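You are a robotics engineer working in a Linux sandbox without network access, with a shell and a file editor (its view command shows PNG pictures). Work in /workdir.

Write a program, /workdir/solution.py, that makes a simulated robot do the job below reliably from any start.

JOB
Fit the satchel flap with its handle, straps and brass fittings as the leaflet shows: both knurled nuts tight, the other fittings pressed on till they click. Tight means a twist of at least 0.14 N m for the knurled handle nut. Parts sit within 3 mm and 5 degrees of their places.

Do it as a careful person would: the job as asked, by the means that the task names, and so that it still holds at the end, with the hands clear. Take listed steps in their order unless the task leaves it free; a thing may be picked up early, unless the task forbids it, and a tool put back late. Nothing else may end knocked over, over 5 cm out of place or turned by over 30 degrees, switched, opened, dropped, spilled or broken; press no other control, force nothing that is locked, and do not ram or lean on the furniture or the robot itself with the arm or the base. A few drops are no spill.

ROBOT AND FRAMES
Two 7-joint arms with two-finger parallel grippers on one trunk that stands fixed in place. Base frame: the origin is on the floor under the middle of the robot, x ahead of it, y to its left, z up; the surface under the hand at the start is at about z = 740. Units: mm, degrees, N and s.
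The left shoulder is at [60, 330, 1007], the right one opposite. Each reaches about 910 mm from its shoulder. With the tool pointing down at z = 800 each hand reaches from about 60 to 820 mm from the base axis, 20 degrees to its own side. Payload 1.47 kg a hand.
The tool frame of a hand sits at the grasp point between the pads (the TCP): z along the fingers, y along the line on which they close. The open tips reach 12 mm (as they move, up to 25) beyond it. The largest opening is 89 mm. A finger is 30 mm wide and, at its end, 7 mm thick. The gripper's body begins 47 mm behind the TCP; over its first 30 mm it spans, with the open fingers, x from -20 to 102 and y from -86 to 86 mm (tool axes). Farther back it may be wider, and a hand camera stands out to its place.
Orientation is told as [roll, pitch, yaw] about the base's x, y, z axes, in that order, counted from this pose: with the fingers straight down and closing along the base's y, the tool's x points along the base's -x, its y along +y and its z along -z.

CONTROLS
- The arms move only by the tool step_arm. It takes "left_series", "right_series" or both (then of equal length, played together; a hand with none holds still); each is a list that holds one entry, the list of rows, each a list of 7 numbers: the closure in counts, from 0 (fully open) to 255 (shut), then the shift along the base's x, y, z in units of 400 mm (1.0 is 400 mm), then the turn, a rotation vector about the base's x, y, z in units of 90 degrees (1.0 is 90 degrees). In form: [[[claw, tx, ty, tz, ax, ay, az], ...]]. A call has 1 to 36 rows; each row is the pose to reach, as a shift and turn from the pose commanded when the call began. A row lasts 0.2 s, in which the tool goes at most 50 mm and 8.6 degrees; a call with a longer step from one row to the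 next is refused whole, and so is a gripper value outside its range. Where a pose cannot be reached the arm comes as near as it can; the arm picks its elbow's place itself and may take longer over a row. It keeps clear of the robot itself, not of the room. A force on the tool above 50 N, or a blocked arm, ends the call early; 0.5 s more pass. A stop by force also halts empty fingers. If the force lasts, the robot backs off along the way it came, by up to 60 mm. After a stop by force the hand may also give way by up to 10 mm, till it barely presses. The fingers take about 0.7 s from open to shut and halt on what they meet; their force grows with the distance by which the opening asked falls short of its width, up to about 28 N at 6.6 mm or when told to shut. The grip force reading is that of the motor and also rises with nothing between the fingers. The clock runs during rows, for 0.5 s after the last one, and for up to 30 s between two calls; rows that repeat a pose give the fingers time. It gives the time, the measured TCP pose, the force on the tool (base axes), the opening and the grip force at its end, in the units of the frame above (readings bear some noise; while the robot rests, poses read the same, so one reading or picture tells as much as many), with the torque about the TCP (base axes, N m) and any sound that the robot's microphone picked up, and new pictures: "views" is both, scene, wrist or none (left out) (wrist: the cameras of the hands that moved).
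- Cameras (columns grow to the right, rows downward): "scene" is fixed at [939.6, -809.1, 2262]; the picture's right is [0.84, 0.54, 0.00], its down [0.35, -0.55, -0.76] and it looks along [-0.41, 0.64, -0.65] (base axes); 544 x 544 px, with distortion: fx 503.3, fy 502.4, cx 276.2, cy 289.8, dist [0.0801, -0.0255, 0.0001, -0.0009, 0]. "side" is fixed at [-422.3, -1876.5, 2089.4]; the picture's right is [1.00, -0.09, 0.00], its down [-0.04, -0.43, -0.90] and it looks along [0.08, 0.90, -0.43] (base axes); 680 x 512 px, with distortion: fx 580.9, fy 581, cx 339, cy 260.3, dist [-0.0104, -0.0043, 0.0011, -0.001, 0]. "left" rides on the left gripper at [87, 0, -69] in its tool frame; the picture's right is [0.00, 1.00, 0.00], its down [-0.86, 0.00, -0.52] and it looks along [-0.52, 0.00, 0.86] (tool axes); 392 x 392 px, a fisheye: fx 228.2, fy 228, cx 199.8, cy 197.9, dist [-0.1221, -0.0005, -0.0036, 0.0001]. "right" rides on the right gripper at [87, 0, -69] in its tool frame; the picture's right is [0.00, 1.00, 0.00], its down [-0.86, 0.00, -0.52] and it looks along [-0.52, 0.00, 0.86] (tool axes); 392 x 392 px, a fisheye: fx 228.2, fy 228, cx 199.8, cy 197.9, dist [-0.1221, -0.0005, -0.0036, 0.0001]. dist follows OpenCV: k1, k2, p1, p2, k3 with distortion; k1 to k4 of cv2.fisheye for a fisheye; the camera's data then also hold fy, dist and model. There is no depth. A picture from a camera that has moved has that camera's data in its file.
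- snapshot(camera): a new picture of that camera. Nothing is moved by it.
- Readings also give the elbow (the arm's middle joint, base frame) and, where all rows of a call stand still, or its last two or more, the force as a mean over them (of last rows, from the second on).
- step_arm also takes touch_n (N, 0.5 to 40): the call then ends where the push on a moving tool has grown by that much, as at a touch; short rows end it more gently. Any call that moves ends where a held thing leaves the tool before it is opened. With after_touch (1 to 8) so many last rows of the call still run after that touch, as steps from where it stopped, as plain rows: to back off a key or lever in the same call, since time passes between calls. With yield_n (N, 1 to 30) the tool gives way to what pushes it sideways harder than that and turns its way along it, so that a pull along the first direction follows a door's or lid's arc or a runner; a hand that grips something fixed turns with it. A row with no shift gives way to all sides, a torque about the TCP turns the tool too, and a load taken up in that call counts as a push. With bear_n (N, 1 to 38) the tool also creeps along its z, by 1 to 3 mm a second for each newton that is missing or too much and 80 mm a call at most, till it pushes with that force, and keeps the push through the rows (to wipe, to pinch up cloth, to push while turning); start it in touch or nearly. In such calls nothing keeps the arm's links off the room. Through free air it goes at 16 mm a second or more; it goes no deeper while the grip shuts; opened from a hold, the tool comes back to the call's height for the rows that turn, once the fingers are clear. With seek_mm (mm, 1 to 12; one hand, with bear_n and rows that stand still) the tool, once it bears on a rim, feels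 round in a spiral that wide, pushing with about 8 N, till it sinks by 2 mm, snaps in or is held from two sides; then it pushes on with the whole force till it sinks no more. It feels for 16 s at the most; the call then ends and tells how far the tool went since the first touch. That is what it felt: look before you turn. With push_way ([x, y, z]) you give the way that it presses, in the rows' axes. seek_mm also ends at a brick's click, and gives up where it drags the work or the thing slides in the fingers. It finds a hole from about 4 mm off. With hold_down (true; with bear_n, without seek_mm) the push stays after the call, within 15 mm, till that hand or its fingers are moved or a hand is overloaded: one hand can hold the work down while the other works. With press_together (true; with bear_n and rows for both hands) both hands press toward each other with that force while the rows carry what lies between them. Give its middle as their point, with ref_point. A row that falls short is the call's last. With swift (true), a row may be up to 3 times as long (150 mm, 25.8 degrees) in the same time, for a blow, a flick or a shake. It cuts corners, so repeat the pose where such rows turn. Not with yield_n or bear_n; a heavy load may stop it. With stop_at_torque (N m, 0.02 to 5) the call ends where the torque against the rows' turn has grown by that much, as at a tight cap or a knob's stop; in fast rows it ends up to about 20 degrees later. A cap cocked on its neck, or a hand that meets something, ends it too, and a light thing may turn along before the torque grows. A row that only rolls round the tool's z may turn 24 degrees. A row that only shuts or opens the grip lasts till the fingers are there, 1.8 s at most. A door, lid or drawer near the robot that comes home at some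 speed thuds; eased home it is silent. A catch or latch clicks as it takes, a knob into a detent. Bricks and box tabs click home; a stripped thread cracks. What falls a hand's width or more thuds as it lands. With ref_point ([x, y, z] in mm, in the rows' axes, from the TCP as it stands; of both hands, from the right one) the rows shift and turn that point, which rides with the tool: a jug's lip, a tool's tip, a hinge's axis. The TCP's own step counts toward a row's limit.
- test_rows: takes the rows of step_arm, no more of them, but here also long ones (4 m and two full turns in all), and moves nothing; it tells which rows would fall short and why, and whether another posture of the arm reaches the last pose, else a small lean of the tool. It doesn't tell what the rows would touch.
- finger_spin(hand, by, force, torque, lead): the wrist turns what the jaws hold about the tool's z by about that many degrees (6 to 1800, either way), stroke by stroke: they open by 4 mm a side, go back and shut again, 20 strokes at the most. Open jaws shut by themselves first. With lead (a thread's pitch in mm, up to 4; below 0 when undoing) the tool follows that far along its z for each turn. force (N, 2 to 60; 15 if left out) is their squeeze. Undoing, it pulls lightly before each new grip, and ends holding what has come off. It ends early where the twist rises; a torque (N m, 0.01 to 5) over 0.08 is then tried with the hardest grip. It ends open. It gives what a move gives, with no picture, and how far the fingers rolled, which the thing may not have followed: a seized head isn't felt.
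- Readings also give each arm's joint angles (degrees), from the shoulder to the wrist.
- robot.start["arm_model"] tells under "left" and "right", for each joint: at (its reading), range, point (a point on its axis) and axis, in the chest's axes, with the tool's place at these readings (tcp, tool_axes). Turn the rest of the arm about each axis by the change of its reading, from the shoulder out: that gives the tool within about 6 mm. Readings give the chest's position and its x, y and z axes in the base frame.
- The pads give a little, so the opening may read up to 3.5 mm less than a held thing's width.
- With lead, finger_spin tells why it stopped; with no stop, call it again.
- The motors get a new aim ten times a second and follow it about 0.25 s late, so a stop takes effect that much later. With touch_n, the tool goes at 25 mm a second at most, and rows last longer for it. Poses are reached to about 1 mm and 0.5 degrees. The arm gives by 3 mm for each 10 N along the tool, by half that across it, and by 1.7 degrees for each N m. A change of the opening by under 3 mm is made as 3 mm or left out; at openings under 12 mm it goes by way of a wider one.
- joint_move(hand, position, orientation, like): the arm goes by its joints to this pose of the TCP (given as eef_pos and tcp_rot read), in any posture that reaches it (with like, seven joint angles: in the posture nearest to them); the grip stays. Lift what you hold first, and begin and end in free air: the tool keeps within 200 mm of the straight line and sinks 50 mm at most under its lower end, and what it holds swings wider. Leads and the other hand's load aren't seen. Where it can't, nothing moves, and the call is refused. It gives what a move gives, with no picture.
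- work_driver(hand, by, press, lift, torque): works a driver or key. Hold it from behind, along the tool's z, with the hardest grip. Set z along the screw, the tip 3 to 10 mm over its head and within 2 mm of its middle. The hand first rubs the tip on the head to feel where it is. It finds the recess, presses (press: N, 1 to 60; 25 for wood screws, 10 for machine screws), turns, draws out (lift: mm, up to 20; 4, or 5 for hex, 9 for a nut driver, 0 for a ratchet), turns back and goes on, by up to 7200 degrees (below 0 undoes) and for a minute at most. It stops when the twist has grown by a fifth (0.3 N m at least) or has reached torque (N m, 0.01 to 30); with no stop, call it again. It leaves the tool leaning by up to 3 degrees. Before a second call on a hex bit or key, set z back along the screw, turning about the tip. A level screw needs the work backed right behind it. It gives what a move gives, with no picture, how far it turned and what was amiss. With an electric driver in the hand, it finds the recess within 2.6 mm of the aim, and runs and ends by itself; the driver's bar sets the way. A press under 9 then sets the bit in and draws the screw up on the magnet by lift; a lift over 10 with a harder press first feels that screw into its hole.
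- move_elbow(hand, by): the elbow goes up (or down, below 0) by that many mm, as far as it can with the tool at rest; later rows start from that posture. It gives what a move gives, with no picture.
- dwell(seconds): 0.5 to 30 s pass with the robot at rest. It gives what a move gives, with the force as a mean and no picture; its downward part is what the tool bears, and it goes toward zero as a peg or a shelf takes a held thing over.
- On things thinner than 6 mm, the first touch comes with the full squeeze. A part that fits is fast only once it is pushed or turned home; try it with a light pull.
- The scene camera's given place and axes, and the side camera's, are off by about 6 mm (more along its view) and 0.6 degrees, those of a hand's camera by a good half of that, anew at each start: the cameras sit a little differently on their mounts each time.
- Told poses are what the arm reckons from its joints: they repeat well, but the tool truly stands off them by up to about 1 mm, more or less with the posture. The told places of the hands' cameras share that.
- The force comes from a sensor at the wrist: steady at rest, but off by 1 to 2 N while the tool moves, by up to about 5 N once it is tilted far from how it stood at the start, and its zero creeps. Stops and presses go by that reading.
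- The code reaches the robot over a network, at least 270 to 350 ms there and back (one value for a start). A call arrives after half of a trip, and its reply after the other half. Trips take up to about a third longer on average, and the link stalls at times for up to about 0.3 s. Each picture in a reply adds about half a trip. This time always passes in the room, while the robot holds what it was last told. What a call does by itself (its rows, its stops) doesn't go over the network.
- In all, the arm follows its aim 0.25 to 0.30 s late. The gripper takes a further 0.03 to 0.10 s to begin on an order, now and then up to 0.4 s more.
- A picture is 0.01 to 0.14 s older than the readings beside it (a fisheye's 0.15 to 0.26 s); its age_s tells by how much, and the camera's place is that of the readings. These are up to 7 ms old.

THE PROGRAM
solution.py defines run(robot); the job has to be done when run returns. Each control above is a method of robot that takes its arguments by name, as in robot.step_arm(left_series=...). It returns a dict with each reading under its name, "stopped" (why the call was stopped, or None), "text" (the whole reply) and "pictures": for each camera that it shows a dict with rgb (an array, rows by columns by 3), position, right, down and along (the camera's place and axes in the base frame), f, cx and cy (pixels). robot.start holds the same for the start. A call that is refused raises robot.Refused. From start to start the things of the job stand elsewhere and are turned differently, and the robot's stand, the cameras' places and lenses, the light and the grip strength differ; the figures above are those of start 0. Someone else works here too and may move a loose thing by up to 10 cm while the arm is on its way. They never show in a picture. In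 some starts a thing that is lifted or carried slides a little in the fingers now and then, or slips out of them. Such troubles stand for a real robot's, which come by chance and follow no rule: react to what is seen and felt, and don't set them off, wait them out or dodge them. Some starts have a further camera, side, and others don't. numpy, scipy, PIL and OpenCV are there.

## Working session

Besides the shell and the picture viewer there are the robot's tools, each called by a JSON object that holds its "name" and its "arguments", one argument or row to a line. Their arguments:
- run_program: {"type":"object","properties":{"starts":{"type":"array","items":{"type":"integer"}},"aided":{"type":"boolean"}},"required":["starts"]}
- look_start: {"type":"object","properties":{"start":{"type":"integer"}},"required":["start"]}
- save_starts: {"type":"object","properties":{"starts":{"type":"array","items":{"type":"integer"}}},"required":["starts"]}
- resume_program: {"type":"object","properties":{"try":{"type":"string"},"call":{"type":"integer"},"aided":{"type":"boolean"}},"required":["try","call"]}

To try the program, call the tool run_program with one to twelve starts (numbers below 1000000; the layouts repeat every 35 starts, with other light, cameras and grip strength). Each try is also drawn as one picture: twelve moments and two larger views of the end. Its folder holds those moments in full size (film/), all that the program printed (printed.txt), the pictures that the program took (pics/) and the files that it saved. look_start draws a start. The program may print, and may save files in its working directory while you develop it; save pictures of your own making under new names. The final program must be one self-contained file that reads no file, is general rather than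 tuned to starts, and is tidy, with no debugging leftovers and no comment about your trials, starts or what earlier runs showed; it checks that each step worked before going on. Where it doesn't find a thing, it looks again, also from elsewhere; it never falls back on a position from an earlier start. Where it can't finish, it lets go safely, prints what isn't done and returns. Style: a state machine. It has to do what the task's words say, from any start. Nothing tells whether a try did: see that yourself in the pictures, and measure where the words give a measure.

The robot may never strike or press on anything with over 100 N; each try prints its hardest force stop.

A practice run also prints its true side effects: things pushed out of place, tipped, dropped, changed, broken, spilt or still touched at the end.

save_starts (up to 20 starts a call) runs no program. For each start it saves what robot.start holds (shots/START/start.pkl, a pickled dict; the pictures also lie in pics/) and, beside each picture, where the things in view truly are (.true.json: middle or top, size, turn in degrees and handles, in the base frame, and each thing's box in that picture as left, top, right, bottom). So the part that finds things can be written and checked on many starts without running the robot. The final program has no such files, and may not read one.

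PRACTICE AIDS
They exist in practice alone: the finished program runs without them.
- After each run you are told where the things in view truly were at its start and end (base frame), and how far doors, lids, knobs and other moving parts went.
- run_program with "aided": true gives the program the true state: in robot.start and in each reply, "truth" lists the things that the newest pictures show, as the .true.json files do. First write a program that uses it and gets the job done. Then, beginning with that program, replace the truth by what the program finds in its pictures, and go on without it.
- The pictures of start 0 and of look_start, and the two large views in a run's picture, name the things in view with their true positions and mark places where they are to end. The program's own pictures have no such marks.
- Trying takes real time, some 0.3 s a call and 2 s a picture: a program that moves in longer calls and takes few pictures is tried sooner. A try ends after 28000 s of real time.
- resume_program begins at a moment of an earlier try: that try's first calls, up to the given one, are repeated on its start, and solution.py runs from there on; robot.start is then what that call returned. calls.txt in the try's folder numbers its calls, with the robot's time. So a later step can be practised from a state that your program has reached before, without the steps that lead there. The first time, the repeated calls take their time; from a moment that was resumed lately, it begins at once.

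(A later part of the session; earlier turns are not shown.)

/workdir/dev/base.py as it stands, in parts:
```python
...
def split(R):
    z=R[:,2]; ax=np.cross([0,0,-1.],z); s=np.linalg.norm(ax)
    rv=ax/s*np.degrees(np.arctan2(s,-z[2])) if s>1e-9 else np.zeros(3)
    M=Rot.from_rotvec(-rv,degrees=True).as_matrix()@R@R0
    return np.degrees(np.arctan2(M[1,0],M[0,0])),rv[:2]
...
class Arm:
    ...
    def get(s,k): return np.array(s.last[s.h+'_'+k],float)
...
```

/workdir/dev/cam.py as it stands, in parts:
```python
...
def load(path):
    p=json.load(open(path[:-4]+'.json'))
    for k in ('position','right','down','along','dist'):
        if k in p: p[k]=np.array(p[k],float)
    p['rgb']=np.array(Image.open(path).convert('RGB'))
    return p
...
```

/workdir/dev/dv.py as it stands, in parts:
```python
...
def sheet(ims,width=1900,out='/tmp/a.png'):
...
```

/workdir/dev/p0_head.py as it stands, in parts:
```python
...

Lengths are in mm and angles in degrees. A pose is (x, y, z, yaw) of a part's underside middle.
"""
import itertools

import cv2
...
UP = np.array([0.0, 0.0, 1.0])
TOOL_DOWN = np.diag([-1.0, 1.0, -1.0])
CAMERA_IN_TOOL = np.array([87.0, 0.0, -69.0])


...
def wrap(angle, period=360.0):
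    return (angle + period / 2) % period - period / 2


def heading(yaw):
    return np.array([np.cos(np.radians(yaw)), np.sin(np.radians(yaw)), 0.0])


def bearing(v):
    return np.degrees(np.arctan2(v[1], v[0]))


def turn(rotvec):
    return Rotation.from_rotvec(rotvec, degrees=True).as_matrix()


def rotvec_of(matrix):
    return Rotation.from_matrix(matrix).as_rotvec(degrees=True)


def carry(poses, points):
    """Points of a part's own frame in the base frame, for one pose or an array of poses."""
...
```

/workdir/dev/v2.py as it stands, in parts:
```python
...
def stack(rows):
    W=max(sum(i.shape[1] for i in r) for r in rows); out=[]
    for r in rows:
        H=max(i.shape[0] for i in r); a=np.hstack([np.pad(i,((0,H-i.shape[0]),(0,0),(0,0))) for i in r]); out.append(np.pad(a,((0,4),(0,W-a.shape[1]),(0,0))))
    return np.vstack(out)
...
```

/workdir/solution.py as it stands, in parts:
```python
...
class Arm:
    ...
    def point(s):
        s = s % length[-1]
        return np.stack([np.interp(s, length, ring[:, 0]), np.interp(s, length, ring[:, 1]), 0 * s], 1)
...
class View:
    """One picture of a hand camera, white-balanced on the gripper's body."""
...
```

View /tmp/a.png

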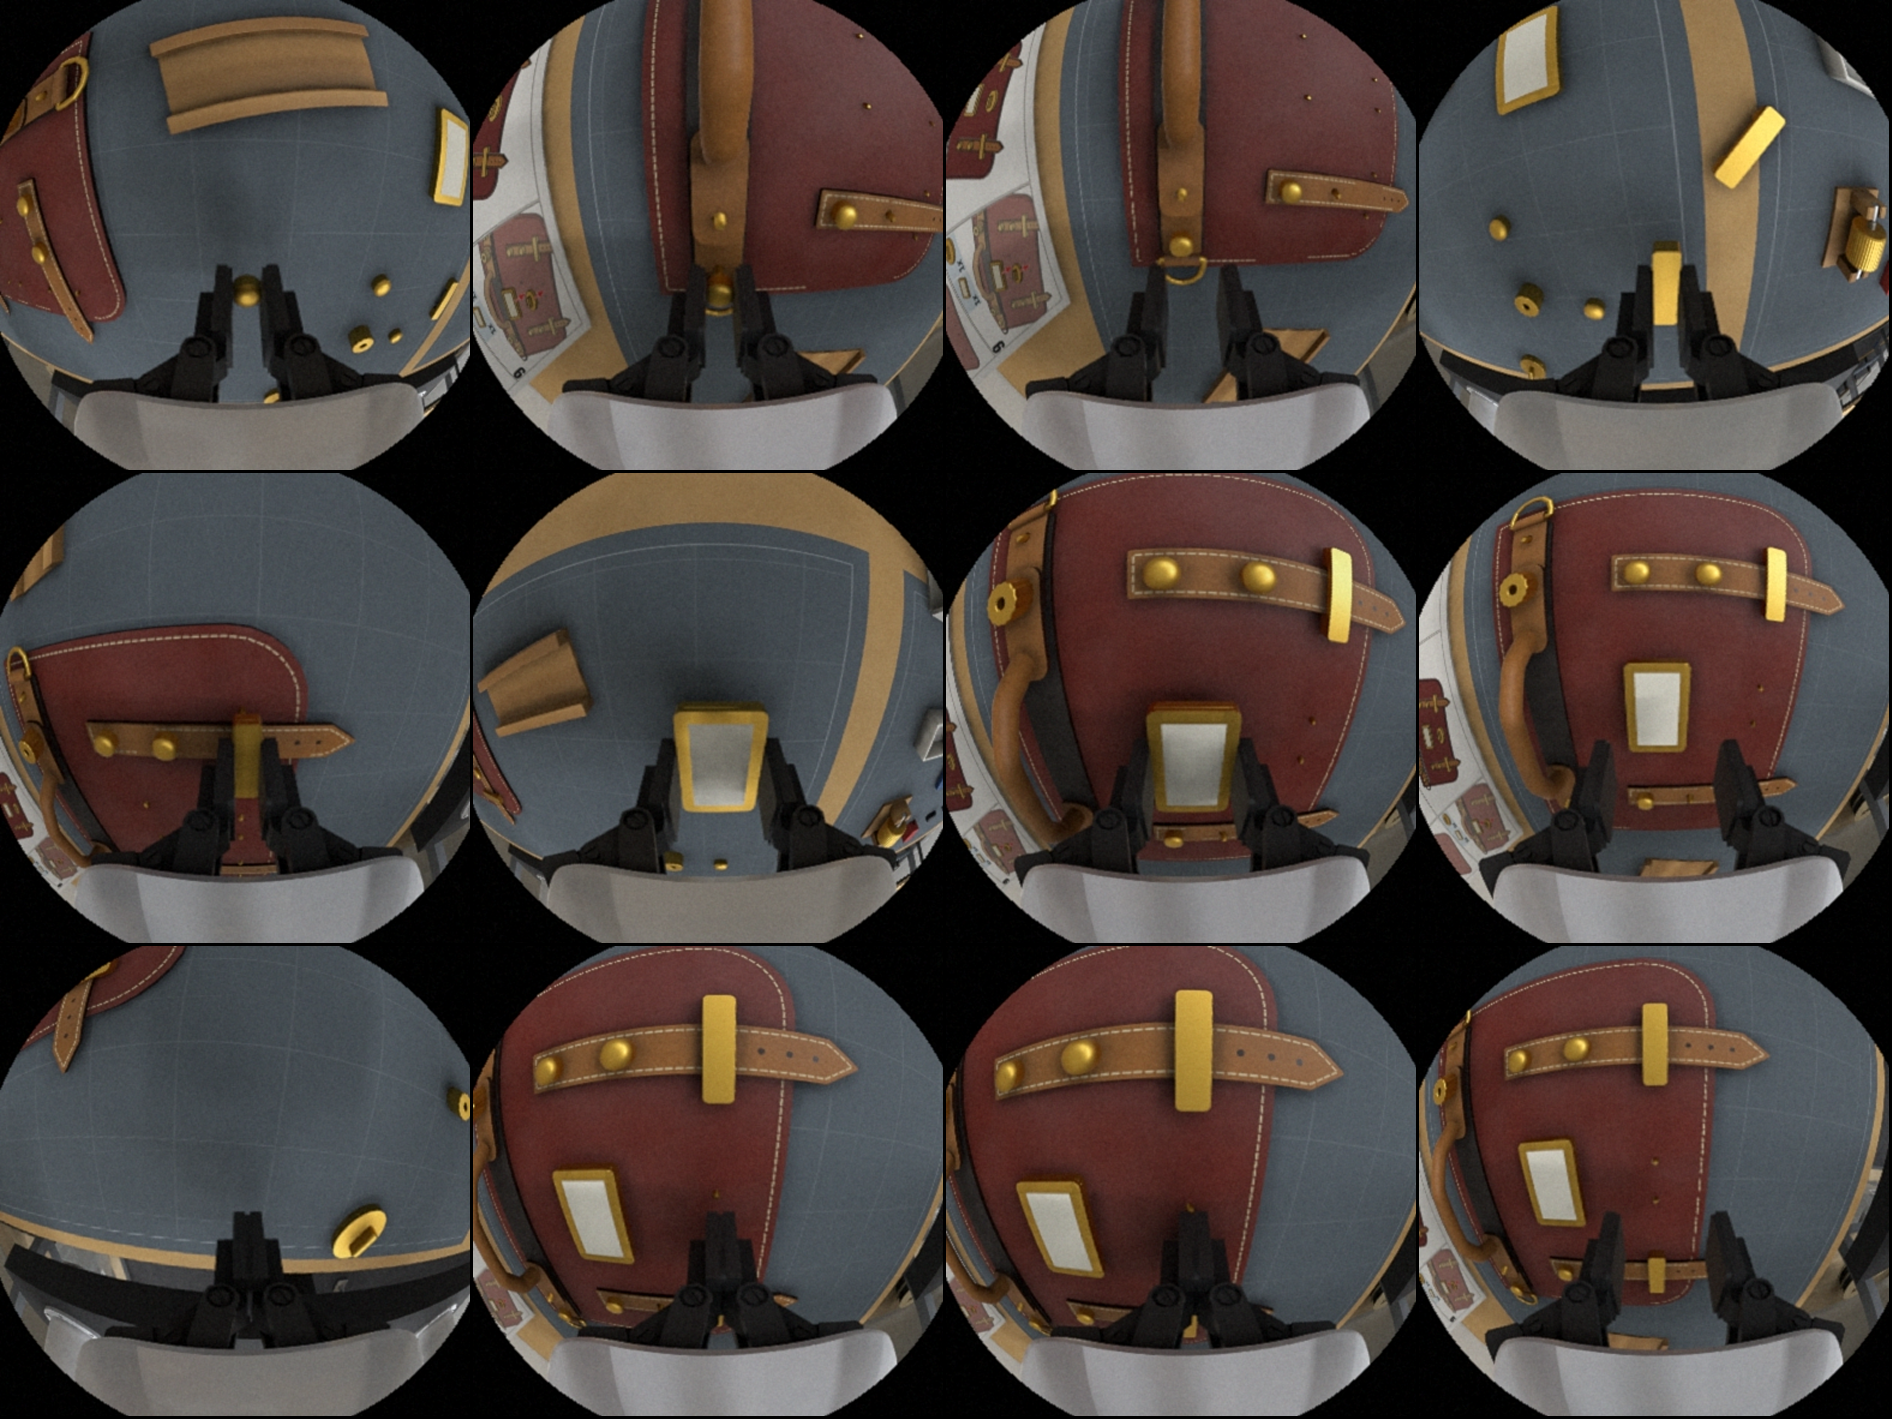

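```bash
cd /workdir/dev; cat > lay.py <<'EOF'
exec(open('/workdir/dev/dv.py').read())
def things(s):
    out={}
    for f in glob.glob(f'/workdir/shots/{s}/pics/*.true.json'):
        d=json.load(open(f)); d=d if isinstance(d,list) else d.get('things',d)
        for t in d:
            out[(t['name'],tuple(t['centre']))]=t
    return list(out.values())
if __name__=='__main__':
  for s in range(20):
    T=things(s); S=np.array([60,330]);SR=np.array([60,-330])
    f=[t for t in T if 'flap' in t['name']][0]; fp=(*f['centre'][:2],740,f['yaw'])
    d=np.linalg.norm(carry(fp,[[118,70,0],[-118,70,0],[85,-72,0],[-85,-72,0]])[:,:2]-S,axis=1)
    far=[]
    for t in T:
        c=np.array(t['centre'][:2]); dl=np.linalg.norm(c-S); dr=np.linalg.norm(c-SR)
        if min(dl,dr)>700 and 'flap' not in t['name']: far.append(f"{t['name'].split()[-1]}({c[0]:.0f},{c[1]:.0f},{t['yaw']:.0f})L{dl:.0f}R{dr:.0f}")
    yaws=[(t['name'].split()[-1],int(t['yaw'])) for t in T if t['name'].split()[-1] in('strap','tab','handle')]
    print(s,len(T),fp[:2],fp[3],'post',d.max().round(),sorted(set(yaws)),' '.join(far))
EOF
python lay.py
```

```text
0 16 (705.0, 327.0) -92.0 post 728.0 [('handle', 77), ('strap', -117), ('tab', 15)] strap(696,635,-117)L705R1156 strap(724,688,-117)L754R1215 tab(772,74,15)L757R819 tab(787,16,15)L792R805
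1 16 (648.0, 294.0) -91.0 post 674.0 [('handle', 86), ('strap', -100), ('tab', 8)] tab(716,63,8)L708R765 tab(724,3,8)L740R743 nut(877,-52,-97)L902R863
2 16 (572.0, 201.0) -82.0 post 643.0 [('handle', -83), ('strap', -89), ('tab', -29)] 
3 16 (662.0, 236.0) -93.0 post 700.0 [('handle', 63), ('strap', -90), ('tab', 3)] 
4 16 (620.0, 268.0) -91.0 post 654.0 [('handle', 94), ('strap', -96), ('tab', 11)] 
5 16 (546.0, 278.0) -88.0 post 585.0 [('handle', 92), ('strap', -101), ('tab', 12)] 
6 16 (589.0, 268.0) -90.0 post 625.0 [('handle', 85), ('strap', -99), ('tab', -9)] keeper(778,-21,155)L799R782 nut(782,-179,36)L883R738 keeper(725,38,-71)L726R760
7 16 (590.0, 276.0) 90.0 post 618.0 [('handle', -88), ('strap', -90), ('tab', 2)] tab(828,106,2)L800R883 tab(831,46,2)L822R858 keeper(857,-36,44)L877R849
8 16 (653.0, 233.0) -94.0 post 690.0 [('handle', -80), ('strap', -68), ('tab', -21)] tab(712,28,-21)L719R744 keeper(767,-144,-168)L851R731
9 16 (414.0, 229.0) -84.0 post 484.0 [('handle', 74), ('strap', -90), ('tab', 21)] 
10 16 (579.0, 222.0) -90.0 post 631.0 [('handle', -93), ('strap', -119), ('tab', 15)] lock(791,-206,-41)L906R741
11 16 (713.0, 347.0) -91.0 post 737.0 [('handle', -87), ('strap', -75), ('tab', -35)] bar(718,584,15)L705R1126 strap(703,643,-75)L715R1166 strap(687,701,-75)L729R1207 keeper(831,160,-60)L790R914 nut(726,-93,-67)L789R707
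12 16 (545.0, 197.0) -99.0 post 596.0 [('handle', 112), ('strap', -75), ('tab', 0)] 
13 16 (641.0, 277.0) -78.0 post 691.0 [('handle', -114), ('strap', -90), ('tab', 5)] strap(719,606,-90)L714R1145 tab(706,4,5)L724R727 nut(732,-73,-151)L784R719
14 16 (663.0, 241.0) -86.0 post 710.0 [('handle', -90), ('strap', -96), ('tab', 0)] tab(696,13,0)L711R723 keeper(774,-144,33)L857R738 keeper(811,20,-54)L812R829
15 16 (643.0, 236.0) -92.0 post 683.0 [('handle', -90), ('strap', -90), ('tab', -20)] keeper(759,32,81)L760R787 cap(757,-162,146)L853R717
16 16 (671.0, 287.0) -96.0 post 696.0 [('handle', -85), ('strap', -78), ('tab', 5)] tab(742,82,5)L726R797 tab(747,22,5)L753R772 nut(869,-37,148)L888R860 nut(758,-98,-165)L819R736
17 16 (649.0, 210.0) -89.0 post 702.0 [('handle', 78), ('strap', -76), ('tab', 14)] tab(685,-3,14)L708R705 nut(772,-182,-156)L877R727
18 16 (662.0, 231.0) -90.0 post 706.0 [('handle', -98), ('strap', -102), ('tab', -29)] tab(720,27,-29)L726R750 tab(691,-25,-29)L724R701 keeper(884,-67,26)L915R865 cap(763,-122,2)L836R733
19 16 (598.0, 273.0) -97.0 post 624.0 [('handle', -71), ('strap', -89), ('tab', 10)] tab(687,-18,10)L717R700 keeper(762,-86,77)L816R743
```

```bash
cd /workdir/dev; python - <<'EOF'
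exec(open('dv.py').read())
fs=sorted(glob.glob('/workdir/shots/*/pics/*_side.png'),key=lambda f:int(f.split('/')[3])); print([f.split('/')[3] for f in fs])
ims=[np.array(Image.open(f))[:,:,:3] for f in fs[:3]]+[np.array(Image.open(glob.glob(f'/workdir/shots/{s}/pics/*_scene.png')[0]))[:,:,:3] for s in (7,9,11)]
sheet(ims,width=2060)
import pickle
for s in range(20):
    d=pickle.load(open(f'/workdir/shots/{s}/start.pkl','rb')); print(s,d['left_eef_pos'],d['left_tcp_rot'],d['right_eef_pos'],d['chest position'],d['arm_model']['left']['point'][0])
EOF
```

```text
['0', '1', '2', '3', '4', '5', '6', '7', '8', '9', '10', '11', '12', '13', '14', '15', '16', '17', '18', '19']
0 [456.7, 449.4, 995.2] [0.0, 0.0, 0.0] [460.7, -44.3, 983.0] [0.0, 0.0, 1007.0] [60.0, 330.0, 0.0]
1 [429.4, 332.8, 1029.5] [0.0, 0.0, 0.0] [453.0, -92.8, 1039.1] [0.0, 0.0, 1006.9] [60.0, 330.0, 0.0]
2 [425.4, 182.2, 1032.4] [0.0, 0.0, 0.0] [444.1, -130.7, 1035.8] [-0.0, 0.1, 1007.0] [60.0, 330.0, 0.0]
3 [463.1, 307.8, 1015.6] [0.0, 0.0, -0.1] [381.5, -89.3, 1057.6] [0.1, 0.0, 1007.1] [60.0, 330.0, 0.0]
4 [402.6, 228.4, 1056.7] [0.0, -0.1, 0.0] [445.8, -124.5, 989.9] [-0.1, -0.0, 1006.8] [60.0, 330.0, 0.0]
5 [378.5, 266.3, 1082.6] [-0.1, 0.0, 0.0] [454.8, -85.0, 1016.3] [-0.0, -0.2, 1007.1] [60.0, 330.0, 0.0]
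6 [424.7, 184.2, 1070.3] [0.0, 0.0, 0.0] [430.4, -168.7, 1059.6] [-0.2, -0.1, 1007.1] [60.0, 330.0, 0.0]
7 [412.2, 209.5, 1072.1] [0.0, 0.0, 0.0] [440.3, -143.0, 1038.1] [0.0, -0.0, 1007.0] [60.0, 330.0, 0.0]
8 [435.2, 157.1, 1067.2] [0.0, 0.0, 0.0] [475.2, -229.5, 984.0] [-0.2, -0.1, 1007.1] [60.0, 330.0, 0.0]
9 [418.0, 198.6, 1048.5] [0.0, -0.1, -0.1] [491.1, -225.6, 993.5] [-0.0, -0.0, 1007.0] [60.0, 330.0, 0.0]
10 [368.0, 280.9, 1083.6] [-0.1, 0.0, 0.0] [378.9, -99.3, 1081.5] [0.1, -0.1, 1007.0] [60.0, 330.0, 0.0]
11 [410.6, 366.8, 1082.9] [0.0, 0.0, 0.0] [458.8, -61.2, 1023.0] [-0.2, -0.2, 1007.0] [60.0, 330.0, 0.0]
12 [449.8, 197.6, 994.5] [0.0, 0.0, 0.0] [422.2, -188.3, 1067.4] [-0.0, 0.0, 1007.0] [60.0, 330.0, 0.0]
13 [456.8, 309.4, 984.4] [0.0, 0.1, 0.1] [491.3, -88.7, 979.9] [-0.2, 0.0, 1007.0] [60.0, 330.0, 0.0]
14 [413.5, 207.6, 1043.4] [0.0, 0.0, 0.0] [479.6, -158.3, 978.8] [0.2, -0.0, 1007.1] [60.0, 330.0, 0.0]
15 [488.7, 240.1, 996.8] [0.0, 0.0, 0.0] [375.2, -111.7, 1073.1] [-0.0, -0.1, 1006.9] [60.0, 330.0, 0.0]
16 [386.0, 254.3, 1065.3] [0.0, 0.0, -0.2] [432.2, -165.9, 1075.1] [-0.1, 0.1, 1006.7] [60.0, 330.0, 0.0]
17 [400.4, 231.7, 1062.9] [0.0, -0.1, -0.1] [428.0, -175.2, 998.5] [0.0, -0.1, 1007.0] [60.0, 330.0, 0.0]
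18 [493.1, 204.8, 987.2] [0.0, 0.0, 0.0] [422.7, -188.3, 1019.2] [0.0, 0.1, 1007.1] [60.0, 330.0, 0.0]
19 [457.8, 282.9, 1006.8] [0.0, 0.0, 0.0] [451.3, -104.1, 1023.0] [0.0, 0.1, 1007.0] [60.0, 330.0, 0.0]
```

View /tmp/a.png

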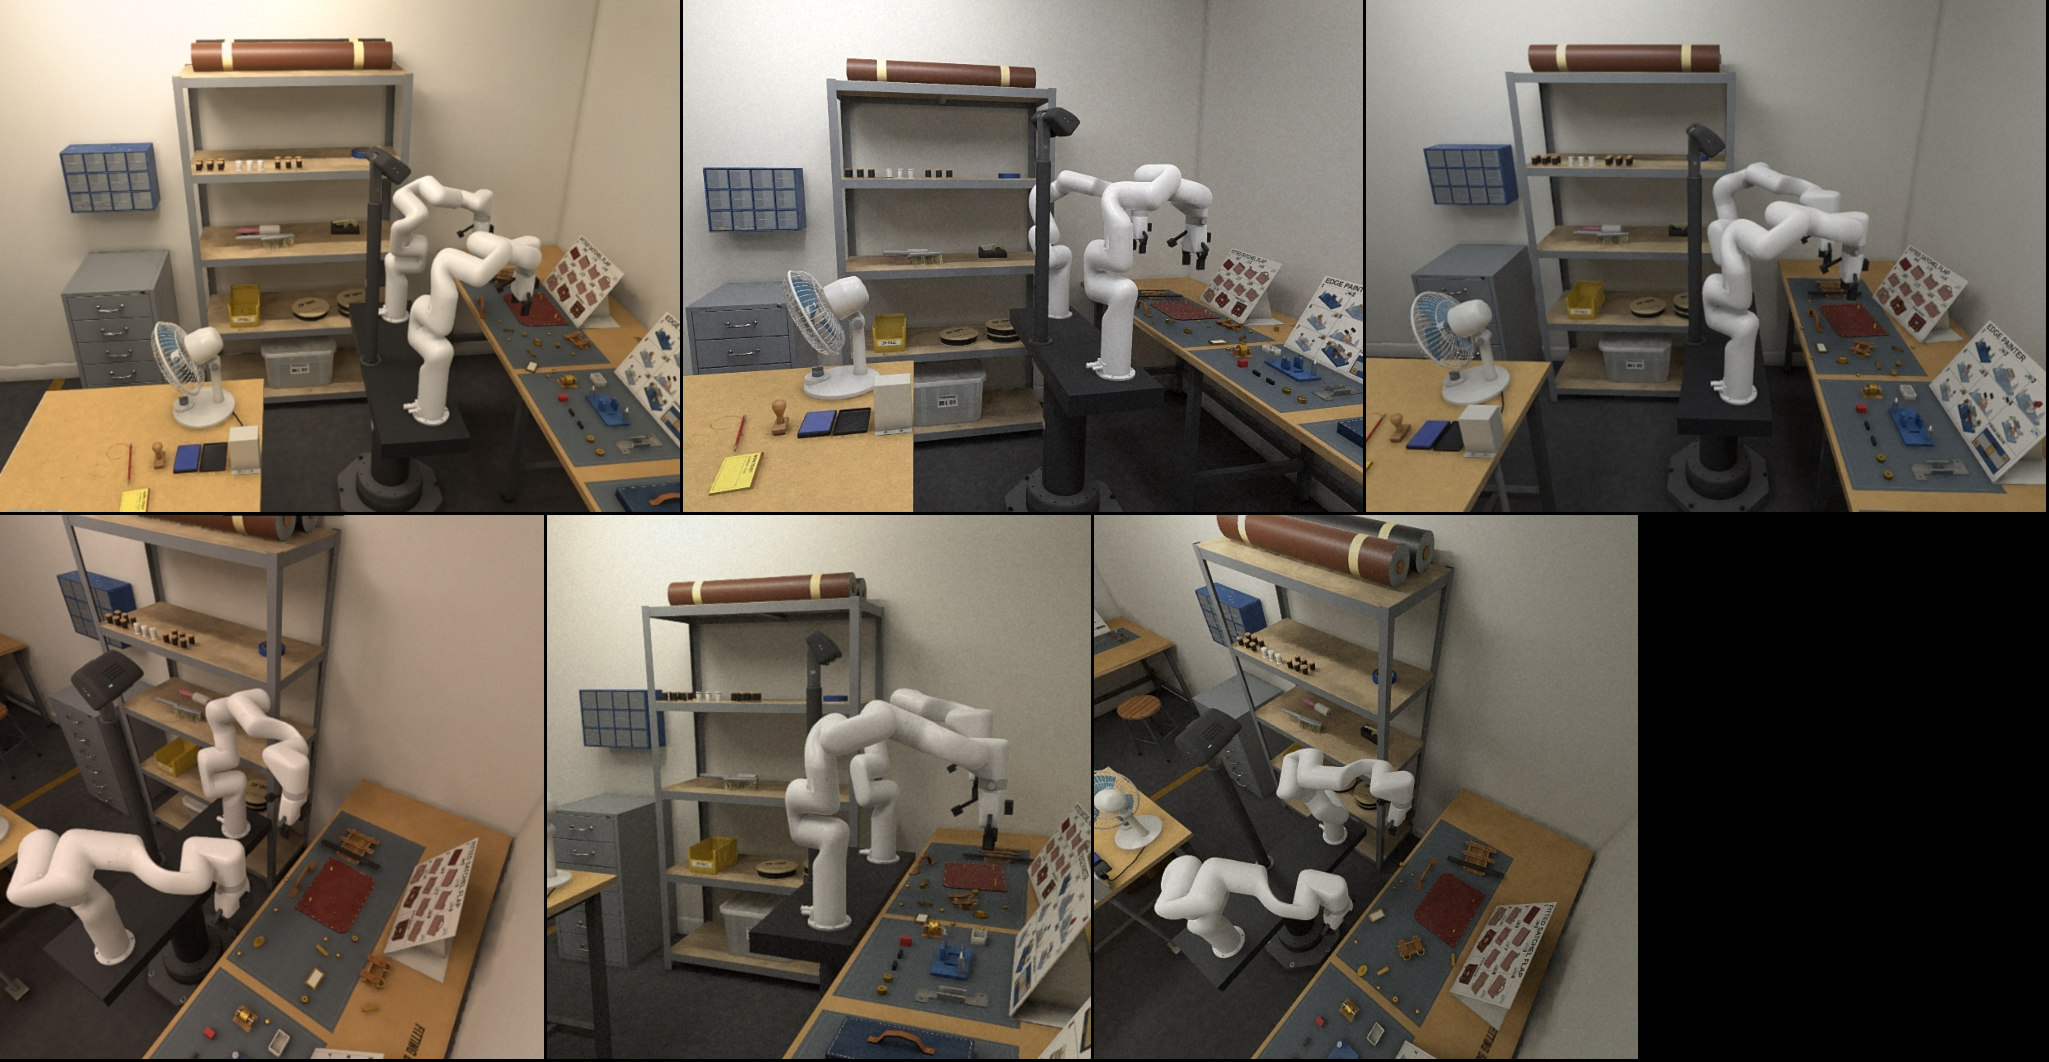

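```bash
cd /workdir/dev; cat calib0.py | head -70; cat cam.py | head -20
```

```text
from cam import *
import glob,pickle
from scipy.spatial.transform import Rotation as Rot
from scipy.optimize import least_squares
from scipy.ndimage import map_coordinates
def pics(run,hand='left'):
    return sorted(glob.glob(f'/workdir/runs/{run}/pics/*_{hand}.png'),key=lambda f:int(f.split('/')[-1].split('_')[0]))[1:]
def corr(p,he):
    A=axes(p); U,_,V=np.linalg.svd(A); A=U@V
    q=dict(p); q['position']=p['position']+he[:3]@A
    B=Rot.from_rotvec(he[3:],degrees=True).as_matrix().T@A
    q['right'],q['down'],q['along']=B; return q
def stitch(a,b,r):
    P=[];N=[]
    for t in np.linspace(-.95,.95,60): P.append((t*a,b));N.append((0,1))
    for t in np.linspace(-1,1,50): P.append((t*(a-r),-b));N.append((0,-1))
    for s in(-1,1):
        for t in np.linspace(0,.96,40): P.append((s*a,-b+r+t*(2*b-r)));N.append((s,0))
        for t in np.linspace(.05,1.52,12): n=(s*np.cos(t),-np.sin(t)); P.append((s*(a-r)+r*n[0],-b+r+r*n[1]));N.append(n)
    return np.array(P),np.array(N,float)
def world(P,fp):
    c,s=np.cos(np.radians(fp[3])),np.sin(np.radians(fp[3]))
    return np.stack([fp[0]+c*P[...,0]-s*P[...,1],fp[1]+s*P[...,0]+c*P[...,1],fp[2]+0*P[...,0]],-1)
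def measure(p,fp,dims,rng):
    P,N=stitch(*dims); T=N[:,::-1]*[1,-1]
    off=np.arange(-rng,rng+.01,.2); al=np.linspace(-2,2,9)
    G=P[:,None,None]+off[None,:,None,None]*N[:,None,None]+al[None,None,:,None]*T[:,None,None]
    uv=project(p,world(G,fp)); im=p['rgb'].astype(np.float32); g=im[...,1]
    v=map_coordinates(g,[uv[...,1],uv[...,0]],order=1).mean(-1)
    k=7; rid=v[:,k:-k]-np.maximum(v[:,:-2*k],v[:,2*k:]); rs=v[:,k:-k]-(v[:,:-2*k]+v[:,2*k:])/2
    i=rid.argmax(1); u0=uv[:,len(off)//2,4]
    ok=(rid.max(1)>12)&(np.hypot(u0[:,0]-200,u0[:,1]-198)<185)&(u0[:,1]<225)&(i>2)&(i<rid.shape[1]-3)
    d=np.zeros(len(P))
    for j in np.where(ok)[0]:
        w=np.clip(rs[j,max(i[j]-5,0):i[j]+6]-.4*rs[j,i[j]],0,None); d[j]=(w@off[k:-k][max(i[j]-5,0):i[j]+6])/w.sum()
    return ok,project(p,world(P+d[:,None]*N,fp))
if __name__=='__main__':
    Ps=[load(f) for f in pics('005_start5')[:24]]
    x=np.array([0,0,0,0,0,0,546,278,745,-88,140,100,35.])
    for rng in (9,6,4,3,3,3):
        M=[measure(corr(p,x[:6]),x[6:10],x[10:],rng) for p in Ps]
        def res(x,split=False):
            P,N=stitch(*x[10:]); out=[]
            for p,(ok,uv) in zip(Ps,M):
                q=corr(p,x[:6]); a=project(q,world(P[ok],x[6:10])); t=project(q,world(P[ok]+.1*N[ok][:,::-1]*[1,-1],x[6:10]))-a
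                n=t[:,::-1]*[1,-1]/np.linalg.norm(t,axis=1)[:,None]; out.append(((uv[ok]-a)*n).sum(1))
            return out if split else np.concatenate(out)
        x=least_squares(res,x,loss='soft_l1',f_scale=.3).x
        r=res(x); print(rng,len(r),np.median(abs(r)).round(3),x.round(2))
    print([(len(r),round(float(np.median(abs(r))),2)) for r in res(x,True)])
    pickle.dump(x,open('cal5.pkl','wb'))
    # per picture flap pose
    for p,(ok,uv) in zip(Ps,M):
        P,N=stitch(*x[10:]); q=corr(p,x[:6])
        def r1(d):
            fp=x[6:10]+d; a=project(q,world(P[ok],fp)); t=project(q,world(P[ok]+.1*N[ok][:,::-1]*[1,-1],fp))-a
            n=t[:,::-1]*[1,-1]/np.linalg.norm(t,axis=1)[:,None]; return np.r_[((uv[ok]-a)*n).sum(1),d[2]*1]
        s=least_squares(r1,np.zeros(4),loss='soft_l1',f_scale=.3); print(p['position'].round(),p['along'].round(1),ok.sum(),s.x.round(2),np.median(abs(s.fun)).round(2))
import json, numpy as np, cv2
from PIL import Image
def load(path):
    p=json.load(open(path[:-4]+'.json'))
    for k in ('position','right','down','along','dist'):
        if k in p: p[k]=np.array(p[k],float)
    p['rgb']=np.array(Image.open(path).convert('RGB'))
    return p
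def axes(p): return np.array([p['right'],p['down'],p['along']])
def project(p,X):
    X=np.asarray(X,float); c=(X-p['position'])@axes(p).T
    d=p['dist']
    if p['model']=='fisheye':
        r=np.hypot(c[...,0],c[...,1])+1e-12; t=np.arctan2(r,c[...,2]); t2=t*t
        td=t*(1+t2*(d[0]+t2*(d[1]+t2*(d[2]+t2*d[3]))))
        x=c[...,0]/r*td; y=c[...,1]/r*td
    else:
        x=c[...,0]/c[...,2]; y=c[...,1]/c[...,2]; r2=x*x+y*y
        k=1+r2*(d[0]+r2*(d[1]+r2*d[4]))
        x,y=x*k+2*d[2]*x*y+d[3]*(r2+2*x*x), y*k+d[2]*(r2+2*y*y)+2*d[3]*x*y
```

```bash
cd /workdir/dev; mkdir -p old; cp p*.py old/; python - <<'EOF'
s=open('p0_head.py').read()
s=s.replace('''Lengths are in mm and angles in degrees. A pose is (x, y, z, yaw) of a part's underside middle.
''','''Lengths are in mm and angles in degrees. A pose is (x, y, z, yaw) of a part's underside middle.
A stance is (x, y, z, facing, pitch) of a tool: its camera stands out toward facing, and pitch
leans the fingers that way, about the line on which they close.
''')
s=s.replace('''TOOL_DOWN = np.diag([-1.0, 1.0, -1.0])
CAMERA_IN_TOOL = np.array([87.0, 0.0, -69.0])
''','''TABLE = 740.0
CAMERA_IN_TOOL = np.array([87.0, 0.0, -69.0])


class Trouble(Exception):
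    """A step did not go as it was meant to."""
''')
s=s.replace('''def heading(yaw):
    return np.array([np.cos(np.radians(yaw)), np.sin(np.radians(yaw)), 0.0])


def bearing(v):
    return np.degrees(np.arctan2(v[1], v[0]))
''','''def heading(yaw):
    yaw = np.radians(yaw)
    return np.stack([np.cos(yaw), np.sin(yaw), 0 * yaw], -1)


def bearing(v):
    return np.degrees(np.arctan2(v[..., 1], v[..., 0]))


def apart(a, b):
    """Distance in the table's plane."""
    return np.linalg.norm(np.asarray(a, float)[..., :2] - np.asarray(b, float)[..., :2], axis=-1)
''')
s+='''

def tool_axes(stances):
    """The tool's x, y and z axes, as columns."""
    stances = np.asarray(stances, float)
    ahead, pitch = heading(stances[..., 3]), np.radians(stances[..., 4:5])
    x, z = ahead * np.cos(pitch) + UP * np.sin(pitch), ahead * np.sin(pitch) - UP * np.cos(pitch)
    return np.stack([x, np.cross(z, x), z], -1)


def stance_for(point, in_tool, facing, pitch=0.0):
    """The stance that brings a point of the tool to a point of the room."""
    return np.r_[point[:3] - tool_axes((0, 0, 0, facing, pitch)) @ in_tool, facing, pitch]


def raised(stance, by):
    return stance + np.r_[0, 0, by, np.zeros(len(stance) - 3)]
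'''
open('p0_head.py','w').write(s)
EOF
cat > p5_arm.py <<'EOF'


# ---------------------------------------------------------------- the arms

class Arm:
    """One arm with its gripper and camera. It keeps track of the pose last commanded."""
    SPAN = 643.0        # greatest distance from the shoulder to the wrist
    SWING = 158.0       # greatest angle between the camera's side and the way out from the shoulder

    def __init__(self, robot, hand):
        self.robot, self.hand, self.reply = robot, hand, robot.start
        self.shoulder = np.array(robot.start['chest position']) + (60, 330 if hand == 'left' else -330, 0)
        self.closure, self.mount = 0.0, np.zeros(6)
        self.balance = white_balance(robot.start['pictures'][hand]['rgb'])
        self.take_stock()

    def read(self, name):
        return np.array(self.reply[f'{self.hand}_{name}'], float)

    @property
    def axes(self):
        return Rotation.from_euler('xyz', self.read('tcp_rot'), degrees=True).as_matrix() * (-1, 1, -1)

    @property
    def stance(self):
        x = self.axes[:, 0]
        return self.unwound(np.r_[self.read('eef_pos'), bearing(x), np.degrees(np.arcsin(x[2]))])

    @property
    def opening(self):
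        return float(self.read('gripper_width'))

    def take_stock(self):
        self.aim, self.aim_axes, self.samples = self.read('eef_pos'), self.axes, 1

    def outward(self, point):
        return bearing(np.asarray(point, float)[..., :3] - self.shoulder)

    def unwound(self, stance):
        """The same stance, its facing counted so that the wrist need not pass its limit."""
        stance = np.array(stance, float)
        stance[..., 3] = self.outward(stance) + wrap(stance[..., 3] - self.outward(stance))
        return stance

    def slack(self, stances):
        """By how much the arm could reach farther; below zero where it cannot take the stance."""
        stances = np.asarray(stances, float)
        z = tool_axes(stances)[..., 2]
        link = stances[..., :3] - 247 * z - self.shoulder
        axial = (link * z).sum(-1)
        radial = np.sqrt(np.maximum((link * link).sum(-1) - axial ** 2, 0))
        wound = np.abs(wrap(stances[..., 3] - self.outward(stances))) > self.SWING
        return np.where(wound, -100.0, self.SPAN - np.hypot(radial - 76, axial))

    def spread(self, stances, step, swing=8.0):
        """The way through the stances, cut into steps no longer than given."""
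        stances, way = self.unwound(stances), []
        for a, b in zip(stances, stances[1:]):
            count = max(np.linalg.norm((b - a)[:3]) / step, np.hypot(*(b - a)[3:]) / swing, 1)
            way.append(np.linspace(a, b, int(np.ceil(count)) + 1)[1:])
        return np.vstack(way)

    def send(self, rows, **options):
        """Plays rows of shifts and turns from the commanded pose; tells why they were stopped, if so."""
        series = [[self.closure] + [float(v) for v in np.r_[row[:3] / 400, row[3:] / 90]] for row in rows]
        self.reply = self.robot.step_arm(**{self.hand + '_series': [series]}, **options)
        self.aim, self.aim_axes = self.aim + rows[-1][:3], turn(rows[-1][3:]) @ self.aim_axes
        miss = self.read('eef_pos') - self.aim
        if self.reply['stopped'] or 'bear_n' in options or np.linalg.norm(miss) > 4:
            self.take_stock()
        elif np.linalg.norm(self.read('ft_force')) < 2.5 and np.abs(rows[-1]).max() > 1.5:
            self.samples += 1
            self.aim = self.aim + miss / self.samples
            self.aim_axes = turn(rotvec_of(self.axes @ self.aim_axes.T) / self.samples) @ self.aim_axes
        return self.reply['stopped']

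    def follow(self, stances, step=40.0, swing=8.0, rest=0, **options):
        """Goes through the stances; tells why it was stopped on the way, if so."""
        way = self.spread(np.vstack([self.stance, stances]), step, swing)
        way = np.vstack([way] + [way[-1:]] * rest)
        parts = np.array_split(way, int(np.ceil(len(way) / min(170 // swing, 36))))
        for part in parts:
            rows = np.hstack([part[:, :3] - self.aim, rotvec_of(tool_axes(part) @ self.aim_axes.T)])
            asked = {name: value for name, value in options.items() if name != 'views' or part is parts[-1]}
            if self.send(rows, **asked):
                break
        return self.reply['stopped']

    def go(self, stances, **options):
        """Goes through the stances, and makes sure that it got there."""
        goal = np.atleast_2d(stances)[-1]
        stopped = self.follow(stances, **options)
        miss = self.stance - self.unwound(goal)
        if stopped or np.linalg.norm(miss[:3]) > 4 or np.abs(miss[3:]).max() > 2.5:
            raise Trouble(stopped or f'the {self.hand} arm fell short of its aim')

    def ask_opening(self, width):
        self.closure = float(np.clip(255 * (1 - width / 89), 0, 255))

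    def grip(self, width):
        self.ask_opening(width)
        self.send(np.zeros((1, 6)))

    def bear(self, force, rows=6, **options):
        """Pushes along the fingers; tells whether something clicked."""
        self.send(np.zeros((rows, 6)), bear_n=force, **options)
        return self.heard('snap', 'click')

    def heard(self, *sounds):
        return any(line.startswith('heard') and sound in line
                   for line in self.reply['text'].splitlines() for sound in sounds)

    def straighten(self, stance):
        """Goes by the joints to an upright stance in free air, with the elbow above the hand."""
        way = float(self.outward(stance))
        side = -1 if self.hand == 'left' else 1
        self.reply = self.robot.joint_move(
            hand=self.hand, position=[float(v) for v in stance[:3]], orientation=[0, 0, float(wrap(stance[3] + 180))],
            like=[side * way, 10, 0, 110, 0, 70, -side * float(wrap(stance[3] - way))])
        self.take_stock()

    def view(self):
        """The picture of the last reply, or a new one."""
        if self.hand not in self.reply.get('pictures', {}):
            self.reply = {**self.reply, **self.robot.snapshot(camera=self.hand)}
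        return View(self.reply['pictures'][self.hand], self)
EOF
cat > s1.py <<'EOF'
import pickle
def white_balance(rgb): return np.ones(3)
def run(robot):
    L,R=Arm(robot,'left'),Arm(robot,'right')
    keep=[]
    def save(a): keep.append(dict(pic=a.reply['pictures'][a.hand],tcp=a.read('eef_pos'),axes=a.axes,opening=a.opening))
    save(L); save(R)
    R.straighten(np.array([300,-620,1060,-45,0.])); L.straighten(np.array([380,330,1060,0,0.]))
    for x,y,pitch in [(450,610,15),(450,340,15),(450,70,15),(450,-200,15),(740,-200,30),(740,70,30),(740,340,30),(740,610,30)]:
        c=np.array([x,y,1125.]); f=L.outward(c)
        while True:
            st=stance_for(c,CAMERA_IN_TOOL,f,pitch); st[2]=1040
            if L.slack(st)>5: break
            c=c-10*heading(f)
        L.go(st,rest=2,views='wrist'); save(L); print(st.round(),L.read('joint angles').round())
    pickle.dump(keep,open('survey.pkl','wb'))
EOF
cat p0_head.py p5_arm.py s1.py > ../solution.py
```

```text
(no output)
```

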